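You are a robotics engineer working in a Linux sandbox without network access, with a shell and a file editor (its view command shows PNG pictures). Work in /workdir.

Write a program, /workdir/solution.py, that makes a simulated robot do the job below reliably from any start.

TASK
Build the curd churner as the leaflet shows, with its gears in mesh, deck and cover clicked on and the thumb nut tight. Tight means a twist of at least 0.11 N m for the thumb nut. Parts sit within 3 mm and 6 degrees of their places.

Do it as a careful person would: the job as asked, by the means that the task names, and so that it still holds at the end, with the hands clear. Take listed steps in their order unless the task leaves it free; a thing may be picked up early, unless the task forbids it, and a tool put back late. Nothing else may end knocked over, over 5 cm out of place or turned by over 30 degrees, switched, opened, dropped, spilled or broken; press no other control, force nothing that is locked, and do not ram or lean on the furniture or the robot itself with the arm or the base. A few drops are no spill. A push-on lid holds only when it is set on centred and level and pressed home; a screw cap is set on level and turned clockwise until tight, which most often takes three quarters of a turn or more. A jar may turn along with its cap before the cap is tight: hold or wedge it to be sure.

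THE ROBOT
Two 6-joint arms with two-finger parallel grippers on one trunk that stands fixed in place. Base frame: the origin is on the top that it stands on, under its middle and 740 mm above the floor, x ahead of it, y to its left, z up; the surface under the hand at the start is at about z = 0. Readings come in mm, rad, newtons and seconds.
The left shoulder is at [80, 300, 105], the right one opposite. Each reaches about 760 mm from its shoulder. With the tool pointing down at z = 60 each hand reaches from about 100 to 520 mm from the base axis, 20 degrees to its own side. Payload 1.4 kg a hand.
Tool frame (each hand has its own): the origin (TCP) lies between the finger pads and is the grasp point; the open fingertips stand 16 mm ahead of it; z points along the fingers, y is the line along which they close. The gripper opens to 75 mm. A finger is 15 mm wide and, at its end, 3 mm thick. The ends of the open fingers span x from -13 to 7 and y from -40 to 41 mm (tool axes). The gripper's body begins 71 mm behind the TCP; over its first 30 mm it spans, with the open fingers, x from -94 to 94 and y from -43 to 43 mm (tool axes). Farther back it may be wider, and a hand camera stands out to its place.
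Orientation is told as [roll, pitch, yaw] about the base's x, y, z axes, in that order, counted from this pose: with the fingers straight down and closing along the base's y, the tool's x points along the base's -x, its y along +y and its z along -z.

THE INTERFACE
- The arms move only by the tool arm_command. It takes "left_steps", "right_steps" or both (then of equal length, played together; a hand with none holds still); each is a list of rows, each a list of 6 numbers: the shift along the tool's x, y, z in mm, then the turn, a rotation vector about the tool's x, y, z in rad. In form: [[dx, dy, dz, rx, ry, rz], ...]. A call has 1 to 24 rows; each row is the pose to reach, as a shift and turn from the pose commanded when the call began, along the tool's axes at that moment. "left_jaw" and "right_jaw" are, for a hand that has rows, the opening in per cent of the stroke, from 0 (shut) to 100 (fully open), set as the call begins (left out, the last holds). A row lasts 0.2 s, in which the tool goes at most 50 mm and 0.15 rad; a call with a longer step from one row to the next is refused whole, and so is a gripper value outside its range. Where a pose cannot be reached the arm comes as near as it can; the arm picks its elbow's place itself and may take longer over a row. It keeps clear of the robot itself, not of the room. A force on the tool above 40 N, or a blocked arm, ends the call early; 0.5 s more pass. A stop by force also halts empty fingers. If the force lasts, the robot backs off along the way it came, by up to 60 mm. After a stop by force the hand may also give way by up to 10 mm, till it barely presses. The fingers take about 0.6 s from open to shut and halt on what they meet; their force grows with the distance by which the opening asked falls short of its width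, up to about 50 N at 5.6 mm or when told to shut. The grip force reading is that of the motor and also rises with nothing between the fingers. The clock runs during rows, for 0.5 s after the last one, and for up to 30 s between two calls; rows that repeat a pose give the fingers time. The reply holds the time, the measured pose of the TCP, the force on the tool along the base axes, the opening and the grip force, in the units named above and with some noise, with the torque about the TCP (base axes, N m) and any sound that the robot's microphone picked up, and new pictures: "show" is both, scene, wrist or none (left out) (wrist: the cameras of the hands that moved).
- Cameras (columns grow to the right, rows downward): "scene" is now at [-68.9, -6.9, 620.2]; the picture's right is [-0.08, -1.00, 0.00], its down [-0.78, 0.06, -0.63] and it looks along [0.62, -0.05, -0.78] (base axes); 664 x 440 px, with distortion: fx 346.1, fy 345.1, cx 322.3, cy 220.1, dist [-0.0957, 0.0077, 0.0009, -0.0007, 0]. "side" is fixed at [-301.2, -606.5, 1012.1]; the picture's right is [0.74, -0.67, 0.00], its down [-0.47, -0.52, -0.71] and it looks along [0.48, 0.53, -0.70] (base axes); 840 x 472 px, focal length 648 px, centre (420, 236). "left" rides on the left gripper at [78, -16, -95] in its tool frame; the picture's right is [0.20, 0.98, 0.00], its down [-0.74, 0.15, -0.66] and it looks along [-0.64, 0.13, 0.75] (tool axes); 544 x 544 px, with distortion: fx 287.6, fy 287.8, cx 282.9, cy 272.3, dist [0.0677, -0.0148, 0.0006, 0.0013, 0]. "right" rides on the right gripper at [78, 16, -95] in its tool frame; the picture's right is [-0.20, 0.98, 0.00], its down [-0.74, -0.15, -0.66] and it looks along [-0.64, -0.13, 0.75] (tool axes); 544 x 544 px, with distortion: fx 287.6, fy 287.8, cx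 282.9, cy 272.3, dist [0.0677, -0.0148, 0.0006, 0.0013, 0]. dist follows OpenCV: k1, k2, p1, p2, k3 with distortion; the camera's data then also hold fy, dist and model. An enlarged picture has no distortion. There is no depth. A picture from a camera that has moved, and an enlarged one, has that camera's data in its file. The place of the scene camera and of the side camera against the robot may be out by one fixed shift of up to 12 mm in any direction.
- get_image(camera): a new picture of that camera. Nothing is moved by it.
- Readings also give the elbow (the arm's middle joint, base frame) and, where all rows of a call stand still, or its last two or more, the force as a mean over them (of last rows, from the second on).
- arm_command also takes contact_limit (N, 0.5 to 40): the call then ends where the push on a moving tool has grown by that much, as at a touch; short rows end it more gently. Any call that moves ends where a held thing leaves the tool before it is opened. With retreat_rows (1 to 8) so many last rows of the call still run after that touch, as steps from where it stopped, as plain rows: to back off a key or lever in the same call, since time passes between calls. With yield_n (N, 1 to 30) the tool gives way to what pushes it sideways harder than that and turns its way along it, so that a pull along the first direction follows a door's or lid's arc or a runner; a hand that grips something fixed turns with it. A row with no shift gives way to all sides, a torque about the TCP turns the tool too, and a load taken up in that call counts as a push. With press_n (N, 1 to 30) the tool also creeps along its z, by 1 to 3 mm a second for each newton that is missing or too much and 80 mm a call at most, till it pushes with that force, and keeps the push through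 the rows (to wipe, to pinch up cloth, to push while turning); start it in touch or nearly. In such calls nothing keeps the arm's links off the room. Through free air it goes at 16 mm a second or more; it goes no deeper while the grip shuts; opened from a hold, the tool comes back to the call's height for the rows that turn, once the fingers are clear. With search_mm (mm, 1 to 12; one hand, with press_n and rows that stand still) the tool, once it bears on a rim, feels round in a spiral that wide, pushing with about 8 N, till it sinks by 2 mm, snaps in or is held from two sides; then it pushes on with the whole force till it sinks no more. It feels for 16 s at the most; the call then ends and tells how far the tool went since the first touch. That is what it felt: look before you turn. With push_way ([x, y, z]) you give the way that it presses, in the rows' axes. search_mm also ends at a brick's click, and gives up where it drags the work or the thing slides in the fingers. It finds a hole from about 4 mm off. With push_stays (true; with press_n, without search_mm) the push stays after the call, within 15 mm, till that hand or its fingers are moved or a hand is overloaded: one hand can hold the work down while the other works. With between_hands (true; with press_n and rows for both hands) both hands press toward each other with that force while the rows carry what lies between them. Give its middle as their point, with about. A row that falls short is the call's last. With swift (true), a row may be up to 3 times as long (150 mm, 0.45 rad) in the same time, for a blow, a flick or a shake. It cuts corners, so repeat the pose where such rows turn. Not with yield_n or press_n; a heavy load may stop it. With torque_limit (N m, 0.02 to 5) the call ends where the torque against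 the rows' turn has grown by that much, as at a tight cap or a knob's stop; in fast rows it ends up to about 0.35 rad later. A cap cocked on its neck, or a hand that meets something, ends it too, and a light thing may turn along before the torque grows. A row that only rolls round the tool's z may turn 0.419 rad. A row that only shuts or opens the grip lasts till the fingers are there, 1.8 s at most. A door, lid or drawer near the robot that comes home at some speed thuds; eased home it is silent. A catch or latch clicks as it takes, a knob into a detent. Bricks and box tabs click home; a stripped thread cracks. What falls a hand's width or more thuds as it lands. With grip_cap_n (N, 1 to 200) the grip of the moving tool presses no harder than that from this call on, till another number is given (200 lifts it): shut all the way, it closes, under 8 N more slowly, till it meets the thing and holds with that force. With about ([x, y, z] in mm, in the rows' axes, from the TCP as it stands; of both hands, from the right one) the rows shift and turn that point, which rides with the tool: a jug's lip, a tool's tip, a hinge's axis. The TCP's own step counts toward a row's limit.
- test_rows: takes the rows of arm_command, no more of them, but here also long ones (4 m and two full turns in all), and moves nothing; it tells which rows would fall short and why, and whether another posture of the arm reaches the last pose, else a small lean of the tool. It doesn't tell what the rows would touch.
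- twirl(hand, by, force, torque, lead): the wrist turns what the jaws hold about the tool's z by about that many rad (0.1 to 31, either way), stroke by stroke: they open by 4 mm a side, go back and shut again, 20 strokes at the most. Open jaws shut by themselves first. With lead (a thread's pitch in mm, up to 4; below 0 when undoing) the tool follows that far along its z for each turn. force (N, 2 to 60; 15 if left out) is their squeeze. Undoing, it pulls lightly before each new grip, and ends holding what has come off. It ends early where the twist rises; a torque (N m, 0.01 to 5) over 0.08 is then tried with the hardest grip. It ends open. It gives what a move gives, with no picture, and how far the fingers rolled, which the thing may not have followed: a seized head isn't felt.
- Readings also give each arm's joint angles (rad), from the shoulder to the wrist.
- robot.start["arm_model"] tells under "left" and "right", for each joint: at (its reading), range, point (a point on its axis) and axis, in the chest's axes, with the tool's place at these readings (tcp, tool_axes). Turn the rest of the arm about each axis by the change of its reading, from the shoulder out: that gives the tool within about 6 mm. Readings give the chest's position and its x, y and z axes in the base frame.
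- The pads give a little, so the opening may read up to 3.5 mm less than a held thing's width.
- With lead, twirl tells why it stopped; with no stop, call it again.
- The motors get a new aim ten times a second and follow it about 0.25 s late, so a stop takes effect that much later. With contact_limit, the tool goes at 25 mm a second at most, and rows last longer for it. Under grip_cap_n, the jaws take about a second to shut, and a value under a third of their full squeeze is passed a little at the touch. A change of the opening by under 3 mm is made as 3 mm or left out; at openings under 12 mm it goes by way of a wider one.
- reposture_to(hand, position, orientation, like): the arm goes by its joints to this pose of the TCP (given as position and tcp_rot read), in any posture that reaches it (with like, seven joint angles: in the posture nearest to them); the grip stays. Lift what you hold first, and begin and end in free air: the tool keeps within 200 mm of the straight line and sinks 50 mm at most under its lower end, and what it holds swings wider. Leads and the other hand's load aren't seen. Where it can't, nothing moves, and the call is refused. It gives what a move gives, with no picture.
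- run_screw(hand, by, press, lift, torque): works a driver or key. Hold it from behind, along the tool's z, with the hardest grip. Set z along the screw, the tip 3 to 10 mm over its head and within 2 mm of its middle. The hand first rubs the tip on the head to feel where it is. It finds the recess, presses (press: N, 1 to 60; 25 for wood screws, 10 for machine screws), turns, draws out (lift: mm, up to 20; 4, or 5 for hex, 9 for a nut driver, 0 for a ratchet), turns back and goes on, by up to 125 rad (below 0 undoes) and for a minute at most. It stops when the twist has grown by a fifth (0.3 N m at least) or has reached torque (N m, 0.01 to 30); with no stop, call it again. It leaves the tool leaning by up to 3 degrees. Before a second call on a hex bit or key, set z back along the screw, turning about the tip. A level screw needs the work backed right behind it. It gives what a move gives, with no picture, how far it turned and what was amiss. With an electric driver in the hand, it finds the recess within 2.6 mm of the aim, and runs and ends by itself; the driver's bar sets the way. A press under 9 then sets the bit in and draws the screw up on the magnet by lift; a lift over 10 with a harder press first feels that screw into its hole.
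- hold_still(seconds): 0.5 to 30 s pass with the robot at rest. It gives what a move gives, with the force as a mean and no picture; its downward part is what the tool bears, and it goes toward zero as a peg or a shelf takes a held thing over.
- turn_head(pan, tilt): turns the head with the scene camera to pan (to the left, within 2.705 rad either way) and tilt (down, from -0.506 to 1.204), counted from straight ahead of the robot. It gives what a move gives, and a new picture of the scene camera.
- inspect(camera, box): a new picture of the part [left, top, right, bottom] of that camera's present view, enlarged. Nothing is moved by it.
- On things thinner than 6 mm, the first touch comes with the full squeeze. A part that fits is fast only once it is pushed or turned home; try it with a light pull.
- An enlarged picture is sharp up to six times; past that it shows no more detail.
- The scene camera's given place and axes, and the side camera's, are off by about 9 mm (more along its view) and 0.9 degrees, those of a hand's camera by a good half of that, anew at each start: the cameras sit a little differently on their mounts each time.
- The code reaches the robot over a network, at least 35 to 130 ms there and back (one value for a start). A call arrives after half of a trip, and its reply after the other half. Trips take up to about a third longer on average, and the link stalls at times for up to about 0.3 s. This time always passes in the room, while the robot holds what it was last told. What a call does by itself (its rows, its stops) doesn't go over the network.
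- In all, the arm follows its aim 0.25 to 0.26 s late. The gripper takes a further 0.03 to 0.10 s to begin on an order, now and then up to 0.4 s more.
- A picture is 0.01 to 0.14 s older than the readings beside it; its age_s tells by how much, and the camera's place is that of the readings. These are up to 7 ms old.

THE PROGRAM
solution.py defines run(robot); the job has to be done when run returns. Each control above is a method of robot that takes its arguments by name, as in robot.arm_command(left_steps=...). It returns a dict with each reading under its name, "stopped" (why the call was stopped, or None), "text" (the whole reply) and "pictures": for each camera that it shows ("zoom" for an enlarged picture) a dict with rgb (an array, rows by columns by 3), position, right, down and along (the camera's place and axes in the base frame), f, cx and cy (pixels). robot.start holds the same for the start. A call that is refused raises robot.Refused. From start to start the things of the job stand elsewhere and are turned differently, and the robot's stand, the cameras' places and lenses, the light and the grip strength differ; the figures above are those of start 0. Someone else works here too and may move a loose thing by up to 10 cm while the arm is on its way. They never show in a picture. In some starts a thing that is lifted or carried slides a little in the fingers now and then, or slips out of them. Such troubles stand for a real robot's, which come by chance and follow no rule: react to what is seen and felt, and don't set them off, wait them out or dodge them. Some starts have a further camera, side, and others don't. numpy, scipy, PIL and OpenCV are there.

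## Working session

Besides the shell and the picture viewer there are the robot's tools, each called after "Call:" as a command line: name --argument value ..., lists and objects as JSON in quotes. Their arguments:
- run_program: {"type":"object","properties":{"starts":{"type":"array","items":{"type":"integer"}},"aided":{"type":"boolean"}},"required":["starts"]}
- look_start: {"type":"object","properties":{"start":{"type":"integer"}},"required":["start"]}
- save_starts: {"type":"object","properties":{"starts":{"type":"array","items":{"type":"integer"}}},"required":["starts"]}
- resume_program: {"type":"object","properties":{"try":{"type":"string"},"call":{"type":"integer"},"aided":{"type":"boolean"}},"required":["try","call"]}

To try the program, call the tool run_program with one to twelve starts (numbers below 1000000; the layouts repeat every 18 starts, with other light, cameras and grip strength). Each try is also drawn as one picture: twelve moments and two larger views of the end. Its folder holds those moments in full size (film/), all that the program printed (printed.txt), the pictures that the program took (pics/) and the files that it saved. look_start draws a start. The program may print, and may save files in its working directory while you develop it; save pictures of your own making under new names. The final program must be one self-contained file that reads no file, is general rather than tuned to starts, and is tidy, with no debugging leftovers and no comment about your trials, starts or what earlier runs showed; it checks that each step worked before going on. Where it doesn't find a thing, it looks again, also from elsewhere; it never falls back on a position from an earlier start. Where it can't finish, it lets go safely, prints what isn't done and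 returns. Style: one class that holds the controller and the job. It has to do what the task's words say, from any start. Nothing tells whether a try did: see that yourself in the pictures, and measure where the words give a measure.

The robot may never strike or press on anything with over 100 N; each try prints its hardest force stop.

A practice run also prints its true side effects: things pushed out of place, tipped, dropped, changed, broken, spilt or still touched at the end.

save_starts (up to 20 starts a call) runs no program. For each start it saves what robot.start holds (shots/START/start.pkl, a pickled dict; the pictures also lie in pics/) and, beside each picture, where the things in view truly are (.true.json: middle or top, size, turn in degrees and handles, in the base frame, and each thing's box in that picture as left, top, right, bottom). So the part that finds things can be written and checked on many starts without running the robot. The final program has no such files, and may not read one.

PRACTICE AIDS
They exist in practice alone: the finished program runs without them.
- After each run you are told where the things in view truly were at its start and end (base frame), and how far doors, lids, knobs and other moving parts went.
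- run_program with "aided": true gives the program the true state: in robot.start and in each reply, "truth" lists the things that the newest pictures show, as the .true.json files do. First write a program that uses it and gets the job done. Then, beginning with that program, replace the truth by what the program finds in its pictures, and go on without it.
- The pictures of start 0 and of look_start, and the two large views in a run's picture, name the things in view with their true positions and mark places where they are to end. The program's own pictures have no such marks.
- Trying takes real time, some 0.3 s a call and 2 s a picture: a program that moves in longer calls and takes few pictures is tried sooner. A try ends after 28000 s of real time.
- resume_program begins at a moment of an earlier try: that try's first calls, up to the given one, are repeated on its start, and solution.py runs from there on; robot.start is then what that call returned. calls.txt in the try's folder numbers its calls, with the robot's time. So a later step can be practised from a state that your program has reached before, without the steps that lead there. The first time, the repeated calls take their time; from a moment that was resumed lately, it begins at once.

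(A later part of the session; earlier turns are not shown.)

```bash
cd /workdir; cat job.py
```

```text
from plan import *

STIFFNESS = np.array([80, 80, 80, 10, 10, 10.0])
STICTION = np.array([0.0055, 0.011, 0.008, 0.007, 0.0055, 0.0065])
FINE = (2.5, 2, 1.5, 1, 0.8, 0.6, 0.5, 0.4, 0.4)


def gate(height, mouth=(0, 0, 0), radius=0.0, tilt=0.0, aside=0.0, twist=0.0):
    """A place, so high above its seat, where a part has to find its way onto something.

    Where no chamfer leads it, the hole at mouth (part's frame) is offered tilted and a little aside, so that
    its low edge catches and centres it. With twist, the part is turned to and fro till it drops. Angles in degrees."""
    return Record(height=height, mouth=np.array(mouth, float), radius=radius, tilt=np.radians(tilt), aside=aside,
                  twist=np.radians(twist))


def step(kind, place, over, gates, push, yaw=0.0, turns=1):
    """A step of the leaflet, in the jar's frame.

    over: the height above its seat at which the part is free to move sideways; push: the force that seats it;
    yaw, turns: how it may be turned."""
    return Record(kind=kind, place=place, over=over, gates=gates, push=push, part=None, clicks=kind in (DECK, COVER),
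                  yaws=np.radians(yaw) + np.arange(turns) * 2 * np.pi / turns)


def leaflet():
    """The steps in their order. The yaws are those at which the gears' teeth fall between each other."""
    sides = list(zip(PINS, (17.24, 12.76)))
    return [*(step(BEATER, (*pin, 7), 69, [gate(14)], 3, yaw, 12) for pin, yaw in sides),
            step(DECK, (0, 0, 64.1), 33, [gate(19.6), gate(6, (0, 0, 0), 62, 2.5, 1.4, 0.7)], 20),
            *(step(SMALL_GEAR, (*pin, 74.6), 24, [gate(15.5, twist=5)], 3, yaw, 12) for pin, yaw in sides),
            step(BIG_GEAR, (*POST, 74.6), 62, [gate(55.5), gate(45.5), gate(8, twist=3)], 3, 0, 26),
            step(COVER, (0, 0, 89.8), 48, [gate(25.6), gate(14.8, (*POST, 4.4), 9, 6.5, 0.9),
                                           gate(4.4, (*POST, 0), twist=1.2)], 20),
            step(CRANK, (*POST, 109.05), 28, [gate(10.8, (0, 0, 0), 8, 8, 0.9, 4)], 4),
            step(NUT, (*POST, 120.4), 17, [gate(9.7)], 3, 0, 24)]


class Trouble(Exception):
    """A step did not work."""


def read_pose(reply, hand):
    return frame(reply[hand + '_position'], Rotation.from_euler('xyz', reply[hand + '_tcp_rot']).as_matrix() @ DOWN)


class Churner:
    def __init__(self, robot):
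        self.robot, self.reply, self.heard = robot, robot.start, ''
        self.arms = [new_arm(robot.start, hand) for hand in ('left', 'right')]
        self.lenses = dict(robot.start['pictures'])
        for arm in self.arms:
            arm.ordered = read_pose(robot.start, arm.hand)
            arm.mount = inverse(arm.ordered) @ as_view(self.lenses[arm.hand]).read
            arm.joints, arm.sag, arm.stick = joints_for(arm, arm.ordered), np.zeros(6), STICTION.copy()
            arm.side, arm.held, arm.watching = np.sign(arm.points[0, 1]), None, False
        self.steps, self.loose, self.jar = leaflet(), [], None
        self.take(robot.start)

    def take(self, reply):
        """Take in the readings of a reply."""
        self.reply = reply
        self.heard += ''.join(line for line in reply['text'].split('\n') if line.startswith('heard'))
        if 'heard' in reply['text']: self.note([line for line in reply['text'].split('\n') if line.startswith('heard')][0])  # dev
        for arm in self.arms:
            joints = joints_for(arm, read_pose(reply, arm.hand))
            moved = np.where(np.abs(joints - arm.joints) > 0.003, joints - arm.joints, 0)
            arm.ways = np.where(moved != 0, np.sign(moved), arm.ways)
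            forget(arm, np.linalg.norm(moved))
            arm.joints, arm.opening = joints, reply[arm.hand + '_opening']

    def tool(self, arm):
        return true_tool(arm, arm.joints)

    def reposture(self, arm, joints):
        """Give the arm an absolute aim, so that its commanded pose is known."""
        arm.ordered = chain(arm, joints)[0]
        angles = Rotation.from_matrix(arm.ordered[:3, :3] @ DOWN).as_euler('xyz')
        self.take(self.robot.reposture_to(hand=arm.hand, position=arm.ordered[:3, 3].tolist(),
                                          orientation=angles.tolist()))

    def drive(self, arm, aims, opening=None, **options):
        """Send the joints' aims as rows. Returns why the arm stopped early, if it did."""
        poses = [arm.ordered]
        for aim in aims:
            last, step = poses[-1], offset(chain(arm, np.clip(aim, *(arm.limits + [[0.04], [-0.04]])))[0], poses[-1])
            count = int(max(np.linalg.norm(step[:3]) / 45, np.linalg.norm(step[3:]) / 0.14)) + 1
            poses += [nudged(last, step * part / count) for part in range(1, count + 1)]
        if opening is not None:
            options[arm.hand + '_jaw'] = float(np.clip(opening / 0.75, 0, 100))
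        for first in range(1, len(poses), 24):
            steps = [inverse(arm.ordered) @ pose for pose in poses[first:first + 24]]
            options[arm.hand + '_steps'] = [[*step[:3, 3].tolist(), *rotvec(step).tolist()] for step in steps]
            self.take(self.robot.arm_command(**options))
            arm.ordered = arm.ordered @ steps[-1]
            if self.reply['stopped']:
                why = self.reply['stopped']
                self.reposture(arm, arm.joints + arm.sag)
                return why

    def follow(self, arm, path, free=True, pushes=None, **options):
        """Lead the joints' readings along a path, making up for their sag and friction; pushes add to the aims."""
        wanted, ways, aims = arm.joints, np.zeros(6), []
        for joints in path:
            moving = np.abs(joints - wanted) > 0.0012
            ways = np.where(moving, np.sign(joints - wanted), ways)
            wanted = np.where(moving, joints, wanted)
            aims.append(wanted + arm.sag + ways * arm.stick)
        stopped = self.drive(arm, aims if pushes is None else aims + pushes, **options)
        if free and not stopped:
            short = np.clip(wanted - arm.joints, -0.012, 0.012) * np.abs(ways)
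            arm.sag = np.clip(arm.sag + 0.3 * short, -0.05, 0.05)
            arm.stick = np.clip(arm.stick + 0.12 * short * ways, 0.4 * STICTION, 3 * STICTION)
        return stopped

    def swing(self, arm, *stations, **options):
        """Move joint by joint through the stations, easing in and out."""
        stations = np.array([arm.joints, *stations])
        length = np.r_[0, np.cumsum(np.abs(np.diff(stations, axis=0) * [1, 1, 1, 0.8, 0.7, 0.6]).max(1) + 1e-9)]
        marks = length[-1] * (1 - np.cos(np.linspace(0, np.pi, int(length[-1] / 0.055) + 5)[1:])) / 2
        return self.follow(arm, np.array([np.interp(marks, length, column) for column in stations.T]).T, **options)

    def glide(self, arm, goal, pace=8.0, **options):
        """Move the tool straight to its true goal, by about so many mm a row."""
        start = self.tool(arm)
        step = offset(goal, start)
        count = int(max(np.linalg.norm(step[:3]), 150 * np.linalg.norm(step[3:])) / pace) + 2
        parts = np.sin(np.linspace(0, np.pi / 2, count + 1)[1:])
        path = readings_for(arm, np.array([nudged(start, step * part) for part in parts]), arm.joints)
        if np.isnan(path).any():
            raise Trouble('the %s hand cannot reach its goal' % arm.hand)
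        return self.follow(arm, path, **options)

    def home_in(self, arm, goal, point, allowed=(0.5, 0.5, 1.2, 0.01, 0.01, 0.012), tries=5):
        """Bring the tool to its goal, judged at a point in the tool's frame, by moving as few joints as serve."""
        goal = goal @ frame(point)
        for _ in range(tries):
            miss = offset(goal, self.tool(arm) @ frame(point)) / allowed
            if np.abs(miss).max() < 1:
                return True
            tool, points, axes = chain(arm, arm.joints)
            slopes = (np.c_[np.cross(axes, carry(tool, point) - points), axes] / allowed).T
            choices = []
            for code in range(1, 64):
                used = slopes * (code >> np.arange(6) & 1)
                step = np.linalg.solve(used.T @ used + 1e-6 * np.eye(6), used.T @ miss)
                if not (np.abs(step[used.any(0)]) < 0.0013).any():
                    choices.append((np.sum((miss - used @ step) ** 2) + np.sum((0.0018 * used) ** 2), code, step))
            if choices:
                self.follow(arm, [arm.joints + min(choices)[2]] * 2)
        return False

    def rest_joints(self, arm):
        return joints_for(arm, pointing([-20, 600 * arm.side, 200], 1.83 * arm.side, 0.35))

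    def zoom(self, camera, sights, margin=0.0):
        """An enlarged picture around some lines of sight (camera axes), with a margin in radians."""
        lens = self.lenses[camera]
        size = np.array(lens['rgb'].shape[1::-1])
        matrix = np.array([[lens['f'], 0, lens['cx']], [0, lens.get('fy', lens['f']), lens['cy']], [0, 0, 1]])
        flat = np.clip(sights[:, :2] / np.maximum(sights[:, 2:], 1e-3), -1.3, 1.3)
        pixels = cv2.projectPoints(np.c_[flat, np.ones(len(flat))], np.zeros(3), np.zeros(3), matrix,
                                   np.array(lens.get('dist', np.zeros(5)), float))[0][:, 0]
        low, high = pixels.min(0) - margin * lens['f'], pixels.max(0) + margin * lens['f']
        half = size * np.clip(((high - low) / size).max(), 1 / 6, 1) / 2
        centre = np.clip((low + high) / 2, half, size - half)
        return self.enlarge(camera, np.r_[centre - half, centre + half])

    def enlarge(self, camera, box):
        return self.robot.inspect(camera=camera, box=[int(round(edge)) for edge in box])['pictures']['zoom']

    def panorama(self):
        """A sharp view of the whole work top."""
        width, height = self.lenses['scene']['rgb'].shape[1::-1]
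        boxes = [np.array([left, top, left + 0.3, top + 0.3]) * [width, height, width, height]
                 for top in (0.29, 0.53) for left in np.linspace(0, 0.7, 4)]
        return as_view(stitched([self.enlarge('scene', box) for box in boxes], 1100), self.head)

    def scene_view(self, things, margin=0.03):
        points = np.concatenate([carry(thing.pose, thing.shape.points) for thing in things])
        return as_view(self.zoom('scene', carry(inverse(self.head.pose), points), margin), self.head)

    def robot_blinds(self):
        return [part for arm in self.arms for part in
                [blind(limbs(arm))] + [blind(shape, self.tool(arm)) for shape in (fingers(arm.opening, FINGER), HOUSING, BRACKET)]]

    def get_bearings(self):
        """Turn the head to the work, and set the head's camera right by the board, which gives the frame."""
        reply = self.robot.turn_head(pan=0.08, tilt=0.98)
        self.take(reply)
        self.lenses['scene'], self.head = reply['pictures']['scene'], None
        view = self.panorama()
        self.head = view.rig
        rough, self.grey = find_board(view)
        fits = []
        for shift in (0, -7, 7, -14):
            board = loosen(body(BOARD, frame(shift * X) @ rough), [200, 200, 0.01], [0.001, 0.001, 20])
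            self.head.pose = view.read
            loosen(self.head, 10, 0.9)
            settle([view], [board], (12, 10, 8, 6, 5, 4, 3, 2, 1.5, 1, 1))
            fits.append((agreement(view, board)[0], board, self.head.pose))
        _, self.board, self.head.pose = max(fits, key=lambda fit: fit[0])
        self.head.info = self.board.info = None
        self.pegs = [body(PEG, self.board.pose @ frame((*peg, 0))) for peg in PEGS]
        return view

    def survey(self, view, kinds, known=()):
        """Find things of these kinds in a view of the work top."""
        masks, found = colour_masks(view, self.grey), []
        corners = project(view, np.array([[x, y, 10] for x, y in ((60, -470), (60, 570), (545, 570), (545, -470))]))
        area = cv2.fillConvexPoly(np.zeros(view.tone.shape[:2], np.uint8), corners.astype(np.int32), 1)
        blinds = self.robot_blinds() + list(known)
        for part in blinds:
            area &= 1 - cv2.dilate(silhouette(view, part, area.shape), np.ones((7, 7)))
        for sought in kinds:
            options = candidates(view, sought, masks[sought.colour] & area, self.board, found + blinds)
            if options and options[0][0] > 0.5:
                found.append(options[0][1])
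                area &= 1 - cv2.dilate(silhouette(view, found[-1], area.shape), np.ones((7, 7)))
        return found

    def mounted(self):
        return [step.part for step in self.steps if step.part is not None]

    def things(self, *but):
        return [thing for thing in [self.jar, *self.mounted(), *self.loose, *self.pegs]
                if not any(thing is other for other in but)]

    def obstacles(self, *but):
        room = [body(STOCK, self.board.pose), body(TRUNK, frame()),
                body(BACKDROP, self.board.pose @ frame((0, 160, -BOARD_TOP), turn(-X * 0.5)))]
        return self.things(*but) + room + [body(FOOT, base_shift(arm) @ frame(arm.points[0] * [1, 1, 0])) for arm in self.arms]

    def hand_view(self, arm, things, rig):
        points = np.concatenate([carry(inverse(rig.pose) @ thing.pose, thing.kind.hull) for thing in things])
        doubt = 0 if rig.info is None else np.trace(np.linalg.inv(rig.info)[3:, 3:]) ** 0.5
        return as_view(self.zoom(arm.hand, points, 0.04 + 2 * doubt), rig)

    def hand_rig(self, arm):
        """The hand's camera, as loose as the arm's errors are in doubt."""
        forget(arm, 0.05)
        camera, slopes = camera_slopes(arm, arm.joints)
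        return rig_at(camera, np.linalg.inv(slopes @ arm.doubt @ slopes.T), slopes=slopes)

    def find_fingers(self, arm):
        """Learn how the hand's camera sits on the hand from where it sees the open fingers."""
        mount, slopes = true_mount(arm), np.eye(len(arm.errors))[MOUNT]
        rig = rig_at(mount, np.linalg.inv(arm.doubt[MOUNT, MOUNT]))
        tips, sight = body(kind('fingers', fingers(75), []), frame()), unit(TIP * Z - mount[:3, 3])
        view = as_view(self.zoom(arm.hand, carry(inverse(mount), fingers(75, FINGER[3:]).points), 0.1), rig)
        seen = matches(view, tips, [frame(sight * depth) for depth in range(-16, 17, 4)], 16, (), 0.8)
        share = place_camera(view, tips, seen[:5], FINE)
        self.show([view], [tips], 'fingers', offset(rig.pose, mount) * [1, 1, 1, 57, 57, 57])  # dev
        if share > 0.5:
            learn(arm, slopes, offset(rig.pose, mount), rig.doubt)
        return share > 0.5

    def find_arm(self, arm):
        """Learn an arm's errors from where its camera sees everything on the board."""
        world = body(kind('world', merged([self.board, *self.things()], self.jar.pose), []), self.jar.pose)
        world.kind.hull, rig = JAR.hull, self.hand_rig(arm)
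        view = as_view(self.enlarge(arm.hand, [0, 0, *self.lenses[arm.hand]['rgb'].shape[1::-1]]), rig)
        sigma, hand = np.linalg.cholesky(np.linalg.inv(rig.info)), [blind(fingers(arm.opening, FINGER), self.tool(arm))]
        draws = np.random.default_rng(0).normal(size=(30, 6)) @ sigma.T
< truncated lines 265-352 >
...      part.pose = change @ part.pose

    def check_grip(self, arm):
        """Measure how the held thing sits between the fingers."""
        thing, tool = arm.held, self.tool(arm)
        if arm.opening < arm.width - 5:
            arm.held = None
            raise Trouble('the %s is not in the hand' % thing.kind.name)
        pinch = carry(arm.grip, arm.pinch)
        centred = frame(-pinch[1] * Y) @ spin(np.cross(arm.grip[:3, 2], unit(arm.grip[:3, 2] * [1, 0, 1])), pinch) @ arm.grip
        thing.pose = tool @ centred
        site = frame(carry(thing.pose, arm.pinch), np.c_[np.cross(tool[:3, 1], thing.pose[:3, 2]), tool[:3, 1], thing.pose[:3, 2]])
        loosen(thing, [2, 0.25, 2], [0.5, 4, 5], site)
        blinds = self.things(thing) + self.robot_blinds()
        view = self.hand_view(arm, [thing], rig_at(tool @ true_mount(arm)))
        poses = [site @ spin(Y * angle) @ inverse(site) @ thing.pose for angle in (0, -0.06, 0.06, -0.12, 0.12)]
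        thing.pose = matches(view, thing, poses, 6, blinds, 0.6)[0]
        settle([view], [thing], FINE, blinds)
        thing.info, share = None, agreement(view, thing, blinds)[0]
        self.record([arm], [view], None, (), [thing], blinds)  # dev
        self.show([view], [thing], 'grip', offset(inverse(tool) @ thing.pose, arm.grip) * [1, 1, 1, 57, 57, 57], blinds)  # dev
        if share < 0.3:
            raise Trouble('the %s is not seen in the hand' % thing.kind.name)
        arm.grip = inverse(tool) @ thing.pose
        return thing

    def travel(self, arm, goal, opening=None):
        """Go up as far as needed, across, and down to a goal."""
        start, balls = self.tool(arm), hand_balls(arm, max(arm.opening, opening or 0))
        arm.watching = False
        if arm.held is not None:
            hull = arm.held.kind.hull
            hull = carry(arm.grip, hull[::len(hull) // 80 + 1])
            balls = np.r_[balls, np.c_[hull, np.ones(len(hull))]]
        things = self.obstacles(arm.held) + [self.board]
        for height in np.arange(min(start[2, 3], goal[2, 3]), 300, 10):
            tops = [eased(arm, raised(pose, max(0, height - pose[2, 3]))) for pose in (start, goal)]
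            ends = readings_for(arm, np.array(tops), arm.joints)
            if np.isnan(ends).any():
                continue
            path = np.linspace(*ends, int(np.abs(ends[1] - ends[0]).max() / 0.04) + 2)
            if clearance(np.array([true_tool(arm, joints) for joints in path]), balls, things).min() > 14:
                break
        else:
            raise Trouble('no clear way for the %s hand' % arm.hand)
        if tops[0][2, 3] > start[2, 3]:
            self.glide(arm, tops[0], 12)
        self.swing(arm, ends[1], opening=opening)
        if tops[1][2, 3] > goal[2, 3]:
            self.glide(arm, eased(arm, goal), 10)

    def park(self, arm):
        if np.abs(arm.joints - self.rest_joints(arm)).max() > 0.1:
            self.travel(arm, true_tool(arm, self.rest_joints(arm)))

    def other(self, arm):
        return self.arms[arm is self.arms[0]]

    def watch(self, arm):
        """Bring a free hand to where its camera sees the jar from the side."""
        if not arm.watching:
            place = self.jar.pose[:3, 3] + [0, 230 * arm.side, 160]
            self.travel(arm, eased(arm, pointing(place, -arm.side * np.pi / 2, 0.45)), 75)
            arm.watching = True

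    def jaws(self, arm, opening):
        self.drive(arm, [joints_for(arm, arm.ordered)] * 4, opening=opening)

    def give(self, arm, joints, point):
        """By how much the joints' aims must lead them to push straight down through a point with one newton."""
        _, points, axes = chain(arm, joints)
        return -1e-3 * np.cross(axes, carry(inverse(base_shift(arm)), point) - points)[:, 2] / STIFFNESS

    def press(self, arm, force, point):
        """Push straight down through a point with so many newtons, and ease off again."""
        give = force * self.give(arm, arm.joints, point)
        give += arm.stick * np.clip(give / arm.stick, -1, 1)
        rest = arm.joints + arm.sag
        self.drive(arm, [rest + give * part for part in (0.2, 0.4, 0.6, 0.8, 1, 1)])
        self.note('press', force, self.reply[arm.hand + '_contact_force'])  # dev
        self.drive(arm, [rest + give * part for part in (0.6, 0.3, 0.1)])
        forget(arm, force / 20)

    def carries(self, thing, goals, costs, lift, most=None):
        """For each goal, the best way to carry a thing there in one go; the best of them first."""
        grips, others, best = grips_of(thing), self.obstacles(thing.original if hasattr(thing, 'original') else thing), {}
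        for arm in self.arms:
            picks = thing.pose @ grips.poses
            cost = burden(arm, picks, grips.widths + 16, others, [thing, self.board], grips.costs + 3 * (1 + picks[:, 2, 2]))
            kept = np.argsort(cost)[:np.isfinite(cost).sum()][:most]
            if not len(kept):
                continue
            places = goals[:, None] @ grips.poses[kept]
            total = cost[kept] + np.reshape(costs, (-1, 1)) + strain(arm, raised(places, lift))
            total = burden(arm, places.reshape(-1, 4, 4), np.tile(grips.widths[kept] + 8, len(goals)), others, [self.board],
                           total.ravel()).reshape(total.shape)
            for index, row in enumerate(total):
                if row.min() < (best[index].cost if index in best else np.inf):
                    grip = kept[row.argmin()]
                    best[index] = Record(cost=row.min(), arm=arm, thing=thing, goal=goals[index], final=False,
                                         grip=grips.poses[grip], width=grips.widths[grip], pinch=grips.pinches[grip])
        return sorted(best.values(), key=lambda option: option.cost)

    def seats(self, step):
        """The poses that a part may have in its seat, and what speaks against each."""
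        yaws, costs = step.yaws, np.zeros(len(step.yaws))
        if step.kind is SMALL_GEAR:
            beater = next(other.part for other in self.steps if other.place[:2] == step.place[:2])
            costs = 30 * np.abs(wrapped(yaws - yaw_of(inverse(self.jar.pose) @ beater.pose), np.pi / 2))
        if step.kind is CRANK:
            gear = next(other.part for other in self.steps if other.kind is BIG_GEAR)
            yaws = yaws + wrapped(yaw_of(inverse(self.jar.pose) @ gear.pose), np.pi / 3)
        if step.kind is BIG_GEAR:
            costs = 4 * np.abs(wrapped(yaws, np.pi / 3))
        return np.array([self.jar.pose @ frame(step.place, turn(Z * yaw)) for yaw in yaws]), costs

    def plan(self, thing, step):
        options = self.carries(thing, *self.seats(step), step.over)
        if not options:
            raise Trouble('no way to carry the %s' % thing.kind.name)
        options[0].final = True
        return options[0]

    def above(self, tool, thing):
        """The tool raised till its fingertips are well clear of a thing."""
        top = carry(thing.pose, thing.kind.hull)[:, 2].max()
        return raised(tool, max(20, top + 14 - carry(tool, fingers(40).points)[:, 2].min()))

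    def pick(self, plan):
        arm, thing = plan.arm, plan.thing
        self.travel(arm, self.above(thing.pose @ plan.grip, thing), plan.width + 16)
        self.look([arm], thing)
        self.glide(arm, eased(arm, self.above(thing.pose @ plan.grip, thing)))
        self.glide(arm, raised(thing.pose @ plan.grip, 4))
        self.look([arm], thing)
        self.home_in(arm, thing.pose @ plan.grip, carry(inverse(plan.grip), plan.pinch), (0.8, 0.8, 0.8, 0.02, 0.02, 0.03))
        self.jaws(arm, 0)
        self.note('gripped', arm.opening, plan.width)  # dev
        arm.held, arm.grip, arm.width, arm.pinch = thing, inverse(self.tool(arm)) @ thing.pose, plan.width, plan.pinch
        self.glide(arm, eased(arm, raised(self.tool(arm), 20)))
        self.check_grip(arm)

    def release(self, arm):
        thing = arm.held
        thing.pose, arm.held = self.tool(arm) @ arm.grip, None
        self.jaws(arm, arm.width + 8)
        self.glide(arm, eased(arm, self.above(self.tool(arm), thing)))

    def seat_for(self, arm, step):
        """The pose in the jar's frame that suits the held part best."""
        goals, costs = self.seats(step)
        tools = goals @ inverse(arm.grip)
        costs = burden(arm, tools, np.full(len(tools), arm.width + 8), self.obstacles(arm.held), [self.board],
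                       costs + strain(arm, raised(tools, step.over)))
        if not np.isfinite(costs.min()):
            raise Trouble('the %s cannot be brought in as it is held' % step.kind.name)
        return inverse(self.jar.pose) @ goals[costs.argmin()]

    def offered(self, arm, seat, height, mouth=(0, 0, 0), aside=0.0, tilt=0.0, yaw=0.0):
        """The tool's pose that holds a part over its seat: shifted and tilted toward the arm, and turned."""
        part = raised(self.jar.pose @ seat, height)
        centre = carry(part, mouth)
        inward = unit((arm.points[0] - centre) * [1, 1, 0])
        return (frame(aside * inward) @ spin(tilt * np.cross(Z, inward), centre) @ spin(yaw * Z, centre) @ part
                @ inverse(arm.grip))

    def height(self, arm, seat):
        """How high the held part is over its seat."""
        self.note('off', offset(self.tool(arm) @ arm.grip, self.jar.pose @ seat) * [1, 1, 1, 57, 57, 57])  # dev
        return (self.tool(arm) @ arm.grip)[2, 3] - (self.jar.pose @ seat)[2, 3]

    def line_up(self, arm, seat, gate):
        """Bring the held part just over a gate, by looking and correcting."""
        def goal():
            return self.offered(arm, seat, gate.height + 2.5 + gate.radius * gate.tilt, gate.mouth, gate.aside, gate.tilt)

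        self.glide(arm, raised(goal(), 1), 5)
        for _ in range(3):
            self.look_at_jar(arm)
            mouth = carry(arm.grip, gate.mouth)
            miss = np.linalg.norm((carry(goal(), mouth) - carry(self.tool(arm), mouth))[:2])
            self.home_in(arm, goal(), mouth, tries=4)
            self.height(arm, seat)  # dev
            if miss < 3:
                break

    def enter(self, arm, seat, gate):
        """Lower the held part through a gate under a light push."""
        dip = gate.radius * gate.tilt
        rows = [(height, gate.aside, 1, 0, push) for height, push in ((dip + 1, 0), (dip - 0.5, 0), (-1, 0.5), (-2, 1))]
        if gate.tilt:
            rows += [(-2 - 2 * part, gate.aside - (gate.aside + 3) * part, 1, 0, 2 + part) for part in np.linspace(0, 1, 5)]
            rows += [(-4 - 2 * part, 3 * part - 3, 1 - part, 0, 3 - part) for part in (0.2, 0.4, 0.6, 0.8, 1)]
        else:
            rows += [(-3.5, 0, 0, 0, 1.5), (-5, 0, 0, 0, 1.5)]
        if gate.twist:
            rows += [(-5, 0, 0, part, 2) for part in (0.5, 1, 0.5, 0, -0.5, -1, -0.5, 0)]
        tools = [self.offered(arm, seat, max(gate.height + height, -0.5), gate.mouth, aside, tilt * gate.tilt, yaw * gate.twist)
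                 for height, aside, tilt, yaw, _ in rows]
        give = self.give(arm, arm.joints, carry(self.tool(arm) @ arm.grip, gate.mouth))
        self.follow(arm, readings_for(arm, np.array(tools), arm.joints), False, np.outer([row[-1] for row in rows], give))

    def insert(self, arm, step):
        """Bring the held part into its seat."""
        seat = self.seat_for(arm, step)
        self.travel(arm, self.offered(arm, seat, step.over + 4))
        self.watch(self.other(arm))
        if step.over > step.gates[0].height + 15:
            self.look_at_jar(arm)
            self.glide(arm, self.offered(arm, seat, step.over))
        gates, self.heard = step.gates, ''
        if step.kind is NUT:  # dev
            self.line_up(arm, seat, gates[0])  # dev
            self.seat = seat  # dev
            self.snap()  # dev
            raise Trouble('nut')  # dev
        for _ in range(5 + len(gates)):
            self.line_up(arm, seat, gates[0])
            self.enter(arm, seat, gates[0])
            last = step.gates[-1].height
            if self.height(arm, seat) < last - 3 or step.clicks and len(gates) == 1:
                self.glide(arm, self.offered(arm, seat, -1), 2.5, free=False)
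                self.press(arm, step.push, (self.tool(arm) @ arm.grip)[:3, 3])
                if 'snap' in self.heard if step.clicks else self.height(arm, seat) < 2:
                    break
            gates = [gate for gate in step.gates if gate.height < self.height(arm, seat) + 3] or step.gates[-1:]
        else:
            raise Trouble('the %s does not go in' % step.kind.name)
        step.part = arm.held
        self.loose = [thing for thing in self.loose if thing is not arm.held]
        self.release(arm)
        step.part.pose = self.jar.pose @ seat

    def measure(self, views, part, period):
        """Fit the height and the turn of a mounted part. Returns how far it is above where it should be."""
        seated, blinds = part.pose, self.things(part) + self.robot_blinds()
        turns = np.arange(-period / 2, period / 2 + 0.01, 0.06)
        guesses = [body(part.kind, seated @ spin(Z * angle)) for angle in turns]

        def support(guess):
            shares, counts = np.array([agreement(view, guess, blinds, 6) for view in views]).T
            return shares @ counts / (counts.sum() + 10)

        fits = sorted(guesses, key=support)[-3:]
        for fit in fits:
            settle(views, [loosen(fit, [0.3, 0.3, 2], [0.3, 0.3, 3])], FINE, blinds)
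        best = max(fits, key=support)
        self.show(views, [best], 'seat', np.r_[offset(best.pose, seated) * [1, 1, 1, 57, 57, 57], support(best)], blinds)  # dev
        part.pose = seated @ spin(Z * yaw_of(inverse(seated) @ best.pose))
        return best.pose[2, 3] - seated[2, 3] if support(best) > 0.3 else np.inf

    def check_seat(self, arm, part):
        self.look_at_jar(arm)
        views = [self.hand_view(each, [part], rig_at(self.tool(each) @ true_mount(each))) for each in (arm, self.other(arm))]
        return self.measure(views + [self.scene_view([part])], part, {'beater': np.pi / 2, 'small gear': np.pi / 2, 'big gear': np.pi / 3, 'crank': 0.3}.get(part.kind.name, 0))

    def build(self):
        if self.jar is None:  # dev
            self.get_ready()
        for step in self.steps:
            if step.part is not None:  # dev
                continue  # dev
            self.snap()  # dev
            plan = min((self.plan(thing, step) for thing in self.loose if thing.kind is step.kind), key=lambda plan: plan.cost)
            self.note('STEP', step.kind.name, plan.arm.hand, plan.cost, np.degrees(tilt_of(plan.grip @ spin(X * np.pi))))  # dev
            for arm in self.arms:
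                if arm is not plan.arm:
                    self.park(arm)
            self.pick(plan)
            self.insert(plan.arm, step)
            self.check_seat(plan.arm, step.part)
            if step.kind is COVER:
                self.check_seat(plan.arm, self.steps[5].part)
```

```bash
cd /workdir; sed -n 262,356p job.py; cat harness.py; cat solution.py; cat lg.sh lo.sh
```

```text
        view = as_view(self.enlarge(arm.hand, [0, 0, *self.lenses[arm.hand]['rgb'].shape[1::-1]]), rig)
        sigma, hand = np.linalg.cholesky(np.linalg.inv(rig.info)), [blind(fingers(arm.opening, FINGER), self.tool(arm))]
        draws = np.random.default_rng(0).normal(size=(30, 6)) @ sigma.T
        poses = [rig.guess @ inverse(nudged(rig.guess, draw)) @ world.pose for draw in [np.zeros(6), *draws]]
        seen = matches(view, world, poses, 35, hand, 3)
        share = place_camera(view, world, seen[:5], (10, 8, 6, 5, 4, 3, *FINE[:6]), riders=hand)
        hand = [blind(hand[0].shape, rig.pose @ inverse(true_mount(arm)))]
        settle([view], [loosen(world, 0.7, 0.15)], FINE[3:], hand)
        self.show([view], [world], 'world', offset(rig.pose, rig.guess) * [1, 1, 1, 57, 57, 57], hand)  # dev
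        if share > 0.55:
            learn(arm, rig.slopes, offset(rig.pose, rig.guess), rig.doubt)
        return share > 0.55

    def get_ready(self):
        """Clear the view, find everything, and learn how each arm differs from its readings."""
        for arm in self.arms:
            up = joints_for(arm, pointing([380, 300 * arm.side, 175], 0, 0.3))
            self.reposture(arm, up)
            self.drive(arm, [up] * 2, opening=75)
            self.find_fingers(arm)
            self.swing(arm, self.rest_joints(arm))
        found = self.survey(self.get_bearings(), [DECK, JAR, BIG_GEAR, CRANK, COVER, NUT, SMALL_GEAR, SMALL_GEAR, BEATER, BEATER])
        self.jar = next(thing for thing in found if thing.kind is JAR)
        self.loose = [thing for thing in found if thing is not self.jar]
        for arm in self.arms:
            way = self.jar.pose[:3, 3] - arm.points[0]
            for height, yaw, lean in ((170, 0, 0.1), (140, 0.8, 0.2), (140, -0.8, 0.2)):
                place = self.jar.pose[:3, 3] - 60 * unit(way * [1, 1, 0]) + height * Z
                tool = eased(arm, pointing(place, np.arctan2(way[1], way[0]) + yaw, lean))
                self.swing(arm, readings_for(arm, tool, arm.joints))
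                self.find_arm(arm)
            self.park(arm)

    def look(self, arms, thing, parts=(), reach=8):
        """Measure a resting thing, made of the given parts, and what the first hand holds; learn the arms' errors."""
        held = [] if arms[0].held is None else [self.check_grip(arms[0])]
        blinds, flat = self.things(thing, *parts) + self.robot_blinds(), tilt_of(thing.pose) < 0.03
        before = thing.pose = levelled(thing.pose, ground(self.board, thing.pose[:3, 3])) if flat else thing.pose
        loosen(thing, [2, 2, 0.1 if flat else 1.5], [0.05, 0.05, 3] if flat else 5, frame(middle(thing)))
        turned = [spin(Z * angle, middle(thing)) for angle in (0, -0.06, 0.06)]
        scene = self.scene_view([thing, *held])
        share = place_thing(scene, thing, [before], FINE[3:], blinds)
        if share < 0.65:
            seen = matches(scene, thing, [pose @ before for pose in turned], reach, blinds)
            share = place_thing(scene, thing, [thing.pose, *seen], FINE[2:], blinds)
        if share < 0.4 or agreement(scene, thing, blinds)[1] < 25:
            thing.pose, share = before, 0
        views, fixed = [self.hand_view(arm, [thing], self.hand_rig(arm)) for arm in arms], body(thing.kind, thing.pose)
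        rigs, covered = [view.rig for view in views], any(part.kind is DECK for part in held)
        for view in views[covered:]:
            seen = matches(view, fixed, [pose @ fixed.pose for pose in turned], reach, blinds, 0.8)
            place_camera(view, fixed, [fixed.pose, *seen[:2]], FINE[2:], blinds)
        for part in held:
            if covered:
                outside = [Record(**{**vars(view), 'rig': rig_at(view.rig.pose)}) for view in [scene, *views[1:]]]
                seen = loosen(body(part.kind, part.pose), 3, 1)
                settle(outside, [seen], (5, 4, 3, *FINE[:5]), self.things(part) + self.robot_blinds())
                rigs[0].pose = seen.pose @ inverse(part.pose) @ rigs[0].guess
            part.info, part.rides = np.linalg.inv(part.doubt), rigs[0]
            part.guess, part.pose = part.pose, rigs[0].pose @ inverse(rigs[0].guess) @ part.pose
        views += [scene] if held or share else []
        settle(views, [thing, *held], FINE[2:], blinds)
        if len(thing.kind.aliases):
            aliases = [body(thing.kind, thing.pose @ spin(Z * angle)) for angle in (0, *thing.kind.aliases)]
            change = inverse(thing.pose) @ max(aliases, key=lambda alias: agreement(views[0], alias, blinds)[0]).pose
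            thing.pose, thing.guess = thing.pose @ change, thing.guess @ change
            settle(views, [thing], FINE[3:], blinds)
        shares, counts = np.array([agreement(view, thing, blinds) for view in views]).T
        self.record(arms, views, thing, parts, held, blinds)  # dev
        self.show(views, [thing, *held], 'look', np.r_[offset(rigs[0].pose, rigs[0].guess) * [1, 1, 1, 57, 57, 57], offset(thing.pose, before)[[0, 1, 2, 5]] * [1, 1, 1, 57]], blinds)  # dev
        for part in (thing, *held):
            part.info = part.rides = None
        if shares @ counts < 0.35 * counts.sum() + 5:
            thing.pose = before
            raise Trouble('the %s is not where it was' % thing.kind.name)
        for arm, rig in zip(arms, rigs):
            learn(arm, rig.slopes, offset(rig.pose, rig.guess), rig.doubt)
        for part in held:
            arms[0].grip = inverse(self.tool(arms[0])) @ part.pose

    def assembly(self):
        """The jar and what is clicked onto it, as one thing; and its parts."""
        parts = [self.jar] + [part for part in self.mounted() if part.kind in (DECK, COVER)]
        return body(kind('churner', merged(parts, self.jar.pose), []), self.jar.pose), parts

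    def look_at_jar(self, arm):
        whole, parts = self.assembly()
        self.look([arm] + [other for other in self.arms if other.watching], whole, parts)
        change = levelled(whole.pose, BOARD_TOP) @ inverse(self.jar.pose)
        for part in [self.jar, *self.mounted()]:
            part.pose = change @ part.pose

    def check_grip(self, arm):
        """Measure how the held thing sits between the fingers."""
        thing, tool = arm.held, self.tool(arm)
# dev harness: logging, overlays, state snapshots
import time,pickle,traceback
from job import *
from geo import draw
cv2.setNumThreads(1)
np.set_printoptions(precision=1,suppress=True,linewidth=200)
class Spy:
    def __init__(s,robot): s.rb=robot; s.start=robot.start; s.Refused=robot.Refused; s.n=0
    def __getattr__(s,name):
        f=getattr(s.rb,name)
        def g(**k):
            s.n+=1; return f(**k)
        return g
def fmt(a):
    if isinstance(a,(float,np.floating)): return '%.2f'%a
    if isinstance(a,(np.ndarray,list,tuple)) and np.asarray(a).dtype.kind in 'fiub': return '['+' '.join('%.1f'%x for x in np.ravel(a))+']'
    return str(a)
import shapes,glob,os
KINDS={k:v for k,v in vars(shapes).items() if isinstance(v,Record)}
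RECORD=True
class P(pickle.Pickler):
    def persistent_id(s,o):
        if isinstance(o,Spy): return 'robot'
        if isinstance(o,Record):
            for k,v in KINDS.items():
                if v is o: return k
class Dev(Churner):
    def snap(s):
        d=dict(vars(s)); d['lenses']={k:dict(v,rgb=np.zeros((*v['rgb'].shape[:2],0),np.uint8)) for k,v in s.lenses.items()}; d['reply']={k:v for k,v in s.reply.items() if k!='pictures'}
        P(open('state%04d.pkl'%s.robot.n,'wb')).dump(d); s.note('SNAP')
    def record(s,arms,views,thing,parts,held,blinds):
        pk=lambda v:Record(png=cv2.imencode('.png',np.asarray(v.rgb).astype(np.uint8))[1],f=v.f,centre=v.centre,pose=v.rig.pose)
        nm=lambda b:(b.kind.name if hasattr(b,'kind') else b.shape,b.pose)
        if RECORD: P(open('r%03d.pkl'%(s.k+1),'wb')).dump(Record(arms=[Record(**{**vars(a),'held':None}) for a in arms],views=[pk(v) for v in views],thing=thing and nm(thing),parts=[nm(p) for p in parts],held=[nm(p) for p in held],blinds=[nm(b) for b in blinds]))
    def truth(s,name):
        r=s.robot.get_image(camera='scene'); return [(t['centre'],t['yaw'],t['tilt']) for t in r.get('truth',[]) if name in t['name']]
    k=0
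    def note(s,*a): open('log.txt','a').write('#%d t%.0f '%(s.robot.n,s.reply['t'])+' '.join(fmt(x) for x in a)+'\n')
    def show(s,views,bodies,tag,info,blinds=()):
        s.k+=1; o=[]; ims=[]
        for v in views:
            v.rgb=np.asarray(v.rgb).astype(np.uint8); o.append(','.join('%.0f/%d'%tuple(np.array(agreement(v,b,blinds))*[100,1]) for b in bodies)); im=draw(v,bodies,blinds,sp=5)
            ims.append(np.pad(im,((0,max(0,544-im.shape[0])),(0,0),(0,0)))[:544])
        cv2.imwrite('o%03d_%s.jpg'%(s.k,tag),np.hstack(ims),[1,92]); s.note('o%03d'%s.k,tag,bodies[0].kind.name,*o,info)
def go(robot,body=lambda s:s.build(),run=None,call=None):
    spy=Spy(robot); t=time.time()
    if run is None: s=Dev(spy)
    else:
        u=pickle.Unpickler(open(glob.glob('/workdir/runs/%s*/state%04d.pkl'%(run,call))[0],'rb')); u.persistent_load=lambda k:spy if k=='robot' else KINDS[k]
        s=Dev.__new__(Dev); vars(s).update(u.load()); spy.n=call
    try: body(s)
    except Exception: s.note(traceback.format_exc()[-700:]); print(traceback.format_exc()[-150:])
    print('calls',s.robot.n,'real %.0f'%(time.time()-t))
def renew(s):
    old=s.steps; s.steps=[Record(**{**vars(n),'part':o.part}) for n,o in zip(leaflet(),s.steps)]
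    for t in s.things(): t.shape=t.kind.shape
import sys
sys.path.insert(0,'/workdir')
from harness import *
def body_(s):
    renew(s); arm=s.arms[1]; s.insert(arm,s.steps[6]); s.check_seat(arm,s.steps[6].part); s.check_seat(arm,s.steps[5].part); s.build()
def run(robot): go(robot,body_,run='018',call=514)
#!/bin/bash
# lg.sh RUN [regex]
cat /workdir/runs/$1*/log.txt | sed 's/-0\.0/0/g; s/ 0\.0/ 0/g; s/\[0\.0/[0/g' | grep -E "${2:-.}" | cut -c1-${3:-150}
#!/bin/bash
# compact sequence of offsets: lo.sh RUN [from-regex]
/workdir/lg.sh $1 '^#' 200 | uniq | awk "/${2:-.}/,0" | awk '{if ($3=="off") printf "%s,%s,%s ",substr($4,2),$5,$6; else if ($3=="STEP") printf "\n%s %s %s %s: ",$1,$4,$5,$6; else if ($3=="press") printf "P%s ",$4; else if ($3=="heard:") printf "%s ",$4; else if ($4=="look") printf "L "}' | cut -c1-${3:-900}; echo
```

```bash
cd /workdir; cat vis.py
```

```text
import cv2
import numpy as np
from types import SimpleNamespace as Record
from scipy.spatial.transform import Rotation

X, Y, Z = np.eye(3)


def turn(vector):
    return cv2.Rodrigues(np.asarray(vector, float).reshape(3, 1))[0]


def rotvec(matrix):
    return Rotation.from_matrix(matrix[:3, :3]).as_rotvec()


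def frame(place=(0, 0, 0), axes=None):
    pose = np.eye(4)
    pose[:3, 3] = place
    if axes is not None:
        pose[:3, :3] = axes
    return pose


def spin(vector, about=(0, 0, 0)):
    axes = turn(vector)
    return frame(about - axes @ about, axes)


def inverse(pose):
    return np.linalg.inv(pose)


def carry(pose, points):
    return np.asarray(points, float) @ pose[:3, :3].T + pose[:3, 3]


def offset(pose, origin):
    """Shift and turn, along the outer axes, that lead from origin to pose."""
    return np.r_[pose[:3, 3] - origin[:3, 3], rotvec(pose[:3, :3] @ origin[:3, :3].T)]


def nudged(pose, step):
    return frame(pose[:3, 3] + step[:3], turn(step[3:]) @ pose[:3, :3])


def lever(origin, point):
    """The matrix that tells a small shift and turn of a rigid thing at one point from those at another."""
    matrix = np.eye(6)
    matrix[:3, 3:] = np.cross(np.eye(3), point - origin).T
    return matrix


def unit(vector):
    return vector / (np.linalg.norm(vector, axis=-1, keepdims=True) + 1e-12)


def ring(radius, z, n=36, at=(0, 0), phase=0.0):
    angle = phase + np.arange(n) * 2 * np.pi / n
    return np.c_[at[0] + radius * np.cos(angle), at[1] + radius * np.sin(angle), np.full(n, z)]


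def lathe(profile, **how):
    return [ring(radius, z, **how) for radius, z in profile]


def rounded(half_x, half_y, radius, z, at=(0, 0)):
    angle = (np.arange(4)[:, None] + np.linspace(0, 1, 8)).ravel() * np.pi / 2
    corner = np.repeat([[1, 1], [-1, 1], [-1, -1], [1, -1]], 8, axis=0) * [half_x - radius, half_y - radius]
    return np.c_[at + corner + radius * np.c_[np.cos(angle), np.sin(angle)], np.full(32, z)]


def teeth(count, flank, z, phase=0.0):
    """Outline of a gear; flank lists (radius, half width) of a tooth from root to tip."""
    radius, half = np.array(flank, float).T
    side = np.arcsin(half / radius)
    angle = (phase + np.arange(count)[:, None] * 2 * np.pi / count + np.r_[-side, side[::-1]]).ravel()
    radius = np.tile(np.r_[radius, radius[::-1]], count)
    return np.c_[radius * np.cos(angle), radius * np.sin(angle), np.full(len(angle), z)]


def mesh(solids, clear=(), crease=0.72):
    """Triangles and edges of lofted solids. A solid of one ring is a mark, such as the mouth of a hole."""
    points, faces, opaque = [], [], []
    for index, rings in enumerate(list(solids) + list(clear)):
        first, n = len(points), len(rings[0])
        points += list(np.concatenate(rings)) + [rings[0].mean(0), rings[-1].mean(0)]
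        here, ahead = first + np.arange(n), first + (np.arange(n) + 1) % n
        top = n * (len(rings) - 1)
        new = [np.c_[here + top, ahead + top, np.full(n, len(points) - 1)]]
        if top:
            new.append(np.c_[ahead, here, np.full(n, len(points) - 2)])
        for low in range(0, top, n):
            new += [np.c_[here + low, ahead + low, ahead + low + n], np.c_[here + low, ahead + low + n, here + low + n]]
        faces += new
        opaque += [index < len(solids) and top > 0] * n * len(new)
    points, faces = np.array(points), np.concatenate(faces)
    corners = points[faces]
    normals = unit(np.cross(corners[:, 1] - corners[:, 0], corners[:, 2] - corners[:, 0]))
    beside = {}
    for index, (a, b, c) in enumerate(faces.tolist()):
        for pair in ((a, b), (b, c), (c, a)):
            beside.setdefault((min(pair), max(pair)), []).append(index)
    edges = np.array([pair + (near[0], near[-1]) for pair, near in beside.items()])
    bend = np.where(edges[:, 2] == edges[:, 3], -1, (normals[edges[:, 2]] * normals[edges[:, 3]]).sum(1))
    keep = bend < 0.9999
    return Record(points=points, faces=faces, normals=normals, opaque=np.array(opaque),
                  edges=edges[keep], sharp=bend[keep] < crease)


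def merged(bodies, origin):
    """One mesh out of the bodies' meshes, in the frame of the given pose."""
    points, faces, normals, edges = [], [], [], []
    for body in bodies:
        pose, first_point, first_face = inverse(origin) @ body.pose, sum(map(len, points)), sum(map(len, faces))
        points.append(carry(pose, body.shape.points))
        faces.append(body.shape.faces + first_point)
        normals.append(body.shape.normals @ pose[:3, :3].T)
        edges.append(body.shape.edges + [first_point, first_point, first_face, first_face])
    points, faces, normals, edges, opaque, sharp = map(np.concatenate, (
        points, faces, normals, edges, [body.shape.opaque for body in bodies], [body.shape.sharp for body in bodies]))
    return Record(points=points, faces=faces, normals=normals, opaque=opaque, edges=edges, sharp=sharp)


def rig_at(pose, info=None, **more):
    """A camera's place; with an information matrix, fits may move it."""
    return Record(pose=pose, guess=pose, info=info, rides=None, **more)


def as_view(picture, rig=None):
    """A picture made ready for measuring: brightness and two colour channels on a log scale."""
    tone = np.log(picture['rgb'].astype(np.float32) + 16)
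    tone = tone @ np.float32([[1 / 3, 0.8, 0.4], [1 / 3, -0.8, 0.4], [1 / 3, 0, -0.8]])
    left, _, right = np.linalg.svd(np.array([picture[name] for name in ('right', 'down', 'along')]).T)
    read = frame(picture['position'], left @ right)
    return Record(rgb=picture['rgb'], tone=tone, f=picture['f'], centre=np.array([picture['cx'], picture['cy']]),
                  size=np.array(tone.shape[1::-1]), read=read, rig=rig or rig_at(read))


def project(view, points):
    local = carry(inverse(view.rig.pose), points)
    return view.centre + view.f * local[..., :2] / np.maximum(local[..., 2:], 1)


def hidden(eye, points, bodies, slack=0.5):
    """Which points the bodies hide from the eye."""
    rays, covered = (points - eye).astype(np.float32), np.zeros(len(points), bool)
    length = np.linalg.norm(rays, axis=1)
    for body in bodies:
        corner = (carry(body.pose, body.shape.points) - eye).astype(np.float32)
        middle = (corner.min(0) + corner.max(0)) / 2
        near = np.linalg.norm(np.cross(rays, middle), axis=1) / length < np.linalg.norm(corner - middle, axis=1).max()
        a, b, c = corner[body.shape.faces[body.shape.opaque]].transpose(1, 0, 2)
        sides = np.stack([np.cross(b, a), np.cross(c, b), np.cross(a, c)])
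        volume = (sides[0] * c).sum(1)
        sides, volume = sides[:, volume > 1e-3], volume[volume > 1e-3]
        near &= ~covered
        if near.any() and len(volume):
            share = sides @ rays[near].T
            ahead = share.sum(0) * (1 - slack / length[near]) > volume[:, None]
            covered[near] = ((share.min(0) > 0) & ahead).any(0)
    return covered


def outline(view, body, others=(), spacing=5.0):
    """Samples of the edges of a body that a view shows: points and directions in the body's frame."""
    shape = body.shape
    eye = carry(inverse(body.pose), view.rig.pose[:3, 3])
    front = (shape.normals * (eye - shape.points[shape.faces[:, 0]])).sum(1) > 0
    one, two = front[shape.edges[:, 2]], front[shape.edges[:, 3]]
    shown = (one != two) | (shape.sharp & one)
    edges = shape.edges[shown]
    pixels = project(view, carry(body.pose, shape.points))
    length = np.linalg.norm(pixels[edges[:, 1]] - pixels[edges[:, 0]], axis=1).clip(1e-6, 4000)
    total = np.cumsum(length)
    marks = np.arange(spacing / 2, total[-1] if len(total) else 0, spacing)
    which = np.searchsorted(total, marks)
    part = 1 - (total[which] - marks) / length[which]
    start, way = shape.points[edges[which, 0]], shape.points[edges[which, 1]] - shape.points[edges[which, 0]]
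    points = start + part[:, None] * way
    world = carry(body.pose, points)
    pixels = project(view, world)
    keep = ((pixels > 4) & (pixels < view.size - 5)).all(1) & ((world - view.rig.pose[:3, 3]) @ view.rig.pose[:3, 2] > 20)
    keep[keep] = ~hidden(view.rig.pose[:3, 3], world[keep], [body, *(other for other in others if other is not body)])
    return Record(points=points[keep], ways=unit(way[keep]))


def edge_pixels(view, pose, samples):
    world = carry(pose, samples.points)
    pixels = project(view, world)
    along = unit(project(view, world + 0.01 * samples.ways @ pose[:3, :3].T) - pixels)
    return pixels, np.c_[-along[:, 1], along[:, 0]]


def edge_offsets(view, pixels, normals, reach):
    """For each sample: how far along its normal the picture has an edge, and how clear that edge is."""
    steps = np.arange(-np.ceil(2 * reach) - 2, np.ceil(2 * reach) + 2.1)
    along = np.c_[normals[:, 1], -normals[:, 0]]
    profile = 0
    for slide in (-2, -1, 0, 1, 2):
        spots = (pixels + slide * along)[:, None] + steps[:, None] * normals[:, None] - 0.5
        profile = profile + cv2.remap(view.tone, spots.astype(np.float32), None, cv2.INTER_LINEAR,
                                      borderMode=cv2.BORDER_REPLICATE) / 5
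    profile = cv2.GaussianBlur(profile, (5, 1), 0.8)
    slope = np.linalg.norm(profile[:, 2:] - profile[:, :-2], axis=2)
    before, middle, after = slope[:, :-2], slope[:, 1:-1], slope[:, 2:]
    clear = middle ** 2 / (middle ** 2 + 0.04 ** 2)
    merit = ((middle >= before) & (middle > after)) * clear * middle ** 0.3 * np.exp(-0.5 * (steps[2:-2] / reach) ** 2)
    rows, best = np.arange(len(pixels)), merit.argmax(1)
    before, middle, after = before[rows, best], middle[rows, best], after[rows, best]
    fine = 0.5 * (before - after) / np.minimum(before - 2 * middle + after, -1e-6)
    return steps[2:-2][best] + fine.clip(-0.5, 0.5), clear[rows, best] * (merit[rows, best] > 0)


def spread(shift, angle):
    """Information matrix for a pose known to so many mm and degrees (one number, or one for each axis)."""
    return np.diag(np.r_[np.ones(3) * shift, np.ones(3) * np.radians(angle)] ** -2.0)


def settle(views, bodies, reaches, blinds=(), spacing=5.0):
    """Fit the poses of the bodies and cameras that have a prior to the edges in the views.

    Views of one camera share a rig. Returns the information matrix of each fitted pose."""
    rigs = list({id(view.rig): view.rig for view in views}.values())
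    loose = [thing for thing in rigs + list(bodies) if thing.info is not None]
    slot = {id(thing): slice(6 * index, 6 * index + 6) for index, thing in enumerate(loose)}
    samples = {}
    for turn_, reach in enumerate(reaches):
        rows = []
        for view in views:
            for body in bodies:
                if turn_ % 3 == 0:
                    samples[id(view), id(body)] = outline(view, body, [*bodies, *blinds], spacing)
                found = samples[id(view), id(body)]
                if len(found.points):
                    rows.append(edge_rows(view, body, found, reach, slot))
        matrix, pull = np.zeros((6 * len(loose),) * 2), np.zeros(6 * len(loose))
        for thing in loose:
            slopes, guess = np.zeros((6, len(pull))), thing.guess
            slopes[:, slot[id(thing)]] = np.eye(6)
            if id(thing.rides) in slot:
                guess = thing.rides.pose @ inverse(thing.rides.guess) @ guess
                slopes[:, slot[id(thing.rides)]] = -lever(thing.rides.pose[:3, 3], thing.pose[:3, 3])
            matrix += slopes.T @ thing.info @ slopes
            pull -= slopes.T @ thing.info @ offset(thing.pose, guess)
        step, total = np.zeros(len(pull)), matrix
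        if rows:
            slopes, gaps, weights, scales = (np.concatenate(column) for column in zip(*rows))
            for width in (1.2, 0.8, 0.6):
                weighted = slopes.T * (weights * spacing / 20 / (1 + ((gaps - slopes @ step) / (width * scales)) ** 2) ** 2)
                total = matrix + weighted @ slopes
                step = np.linalg.solve(total, pull + weighted @ gaps)
        for thing in loose:
            thing.pose = nudged(thing.pose, step[slot[id(thing)]])
    doubt = np.linalg.inv(total)
    for thing in loose:
        thing.doubt = doubt[slot[id(thing)], slot[id(thing)]]


def edge_rows(view, body, samples, reach, slot):
    """Least-squares rows, in mm, that draw the samples of a body onto the edges of a view."""
    camera = view.rig.pose
    world = carry(body.pose, samples.points)
    local = carry(inverse(camera), world)
    grain = local[:, 2] / view.f
    pixels, normals = edge_pixels(view, body.pose, samples)
    span = max(1.3, min(reach / np.median(grain), 25))
    gaps, clear = edge_offsets(view, pixels, normals, span)
    push = np.c_[normals, -(normals * local[:, :2]).sum(1) / local[:, 2]] @ camera[:3, :3].T
    slopes = np.zeros((len(gaps), 6 * len(slot)))
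    for thing, sign in ((body, 1), (view.rig, -1)):
        if id(thing) in slot:
            slopes[:, slot[id(thing)]] += sign * np.c_[push, np.cross(world - thing.pose[:3, 3], push)]
    return slopes, gaps * grain, clear / ((0.5 * grain) ** 2 + 0.15 ** 2), span * grain


def agreement(view, body, others=(), spacing=4.0):
    """The share of a body's visible edges that the picture bears out, and how many samples there were."""
    samples = outline(view, body, others, spacing)
    if not len(samples.points):
        return 0.0, 0
    grain = np.linalg.norm(body.pose[:3, 3] - view.rig.pose[:3, 3]) / view.f
    span = max(1.2, 0.3 / grain)
    gaps, clear = edge_offsets(view, *edge_pixels(view, body.pose, samples), 1.5 * span)
    return float(np.mean(clear * np.exp(-0.5 * (gaps / (0.7 * span)) ** 2))), len(gaps)
```

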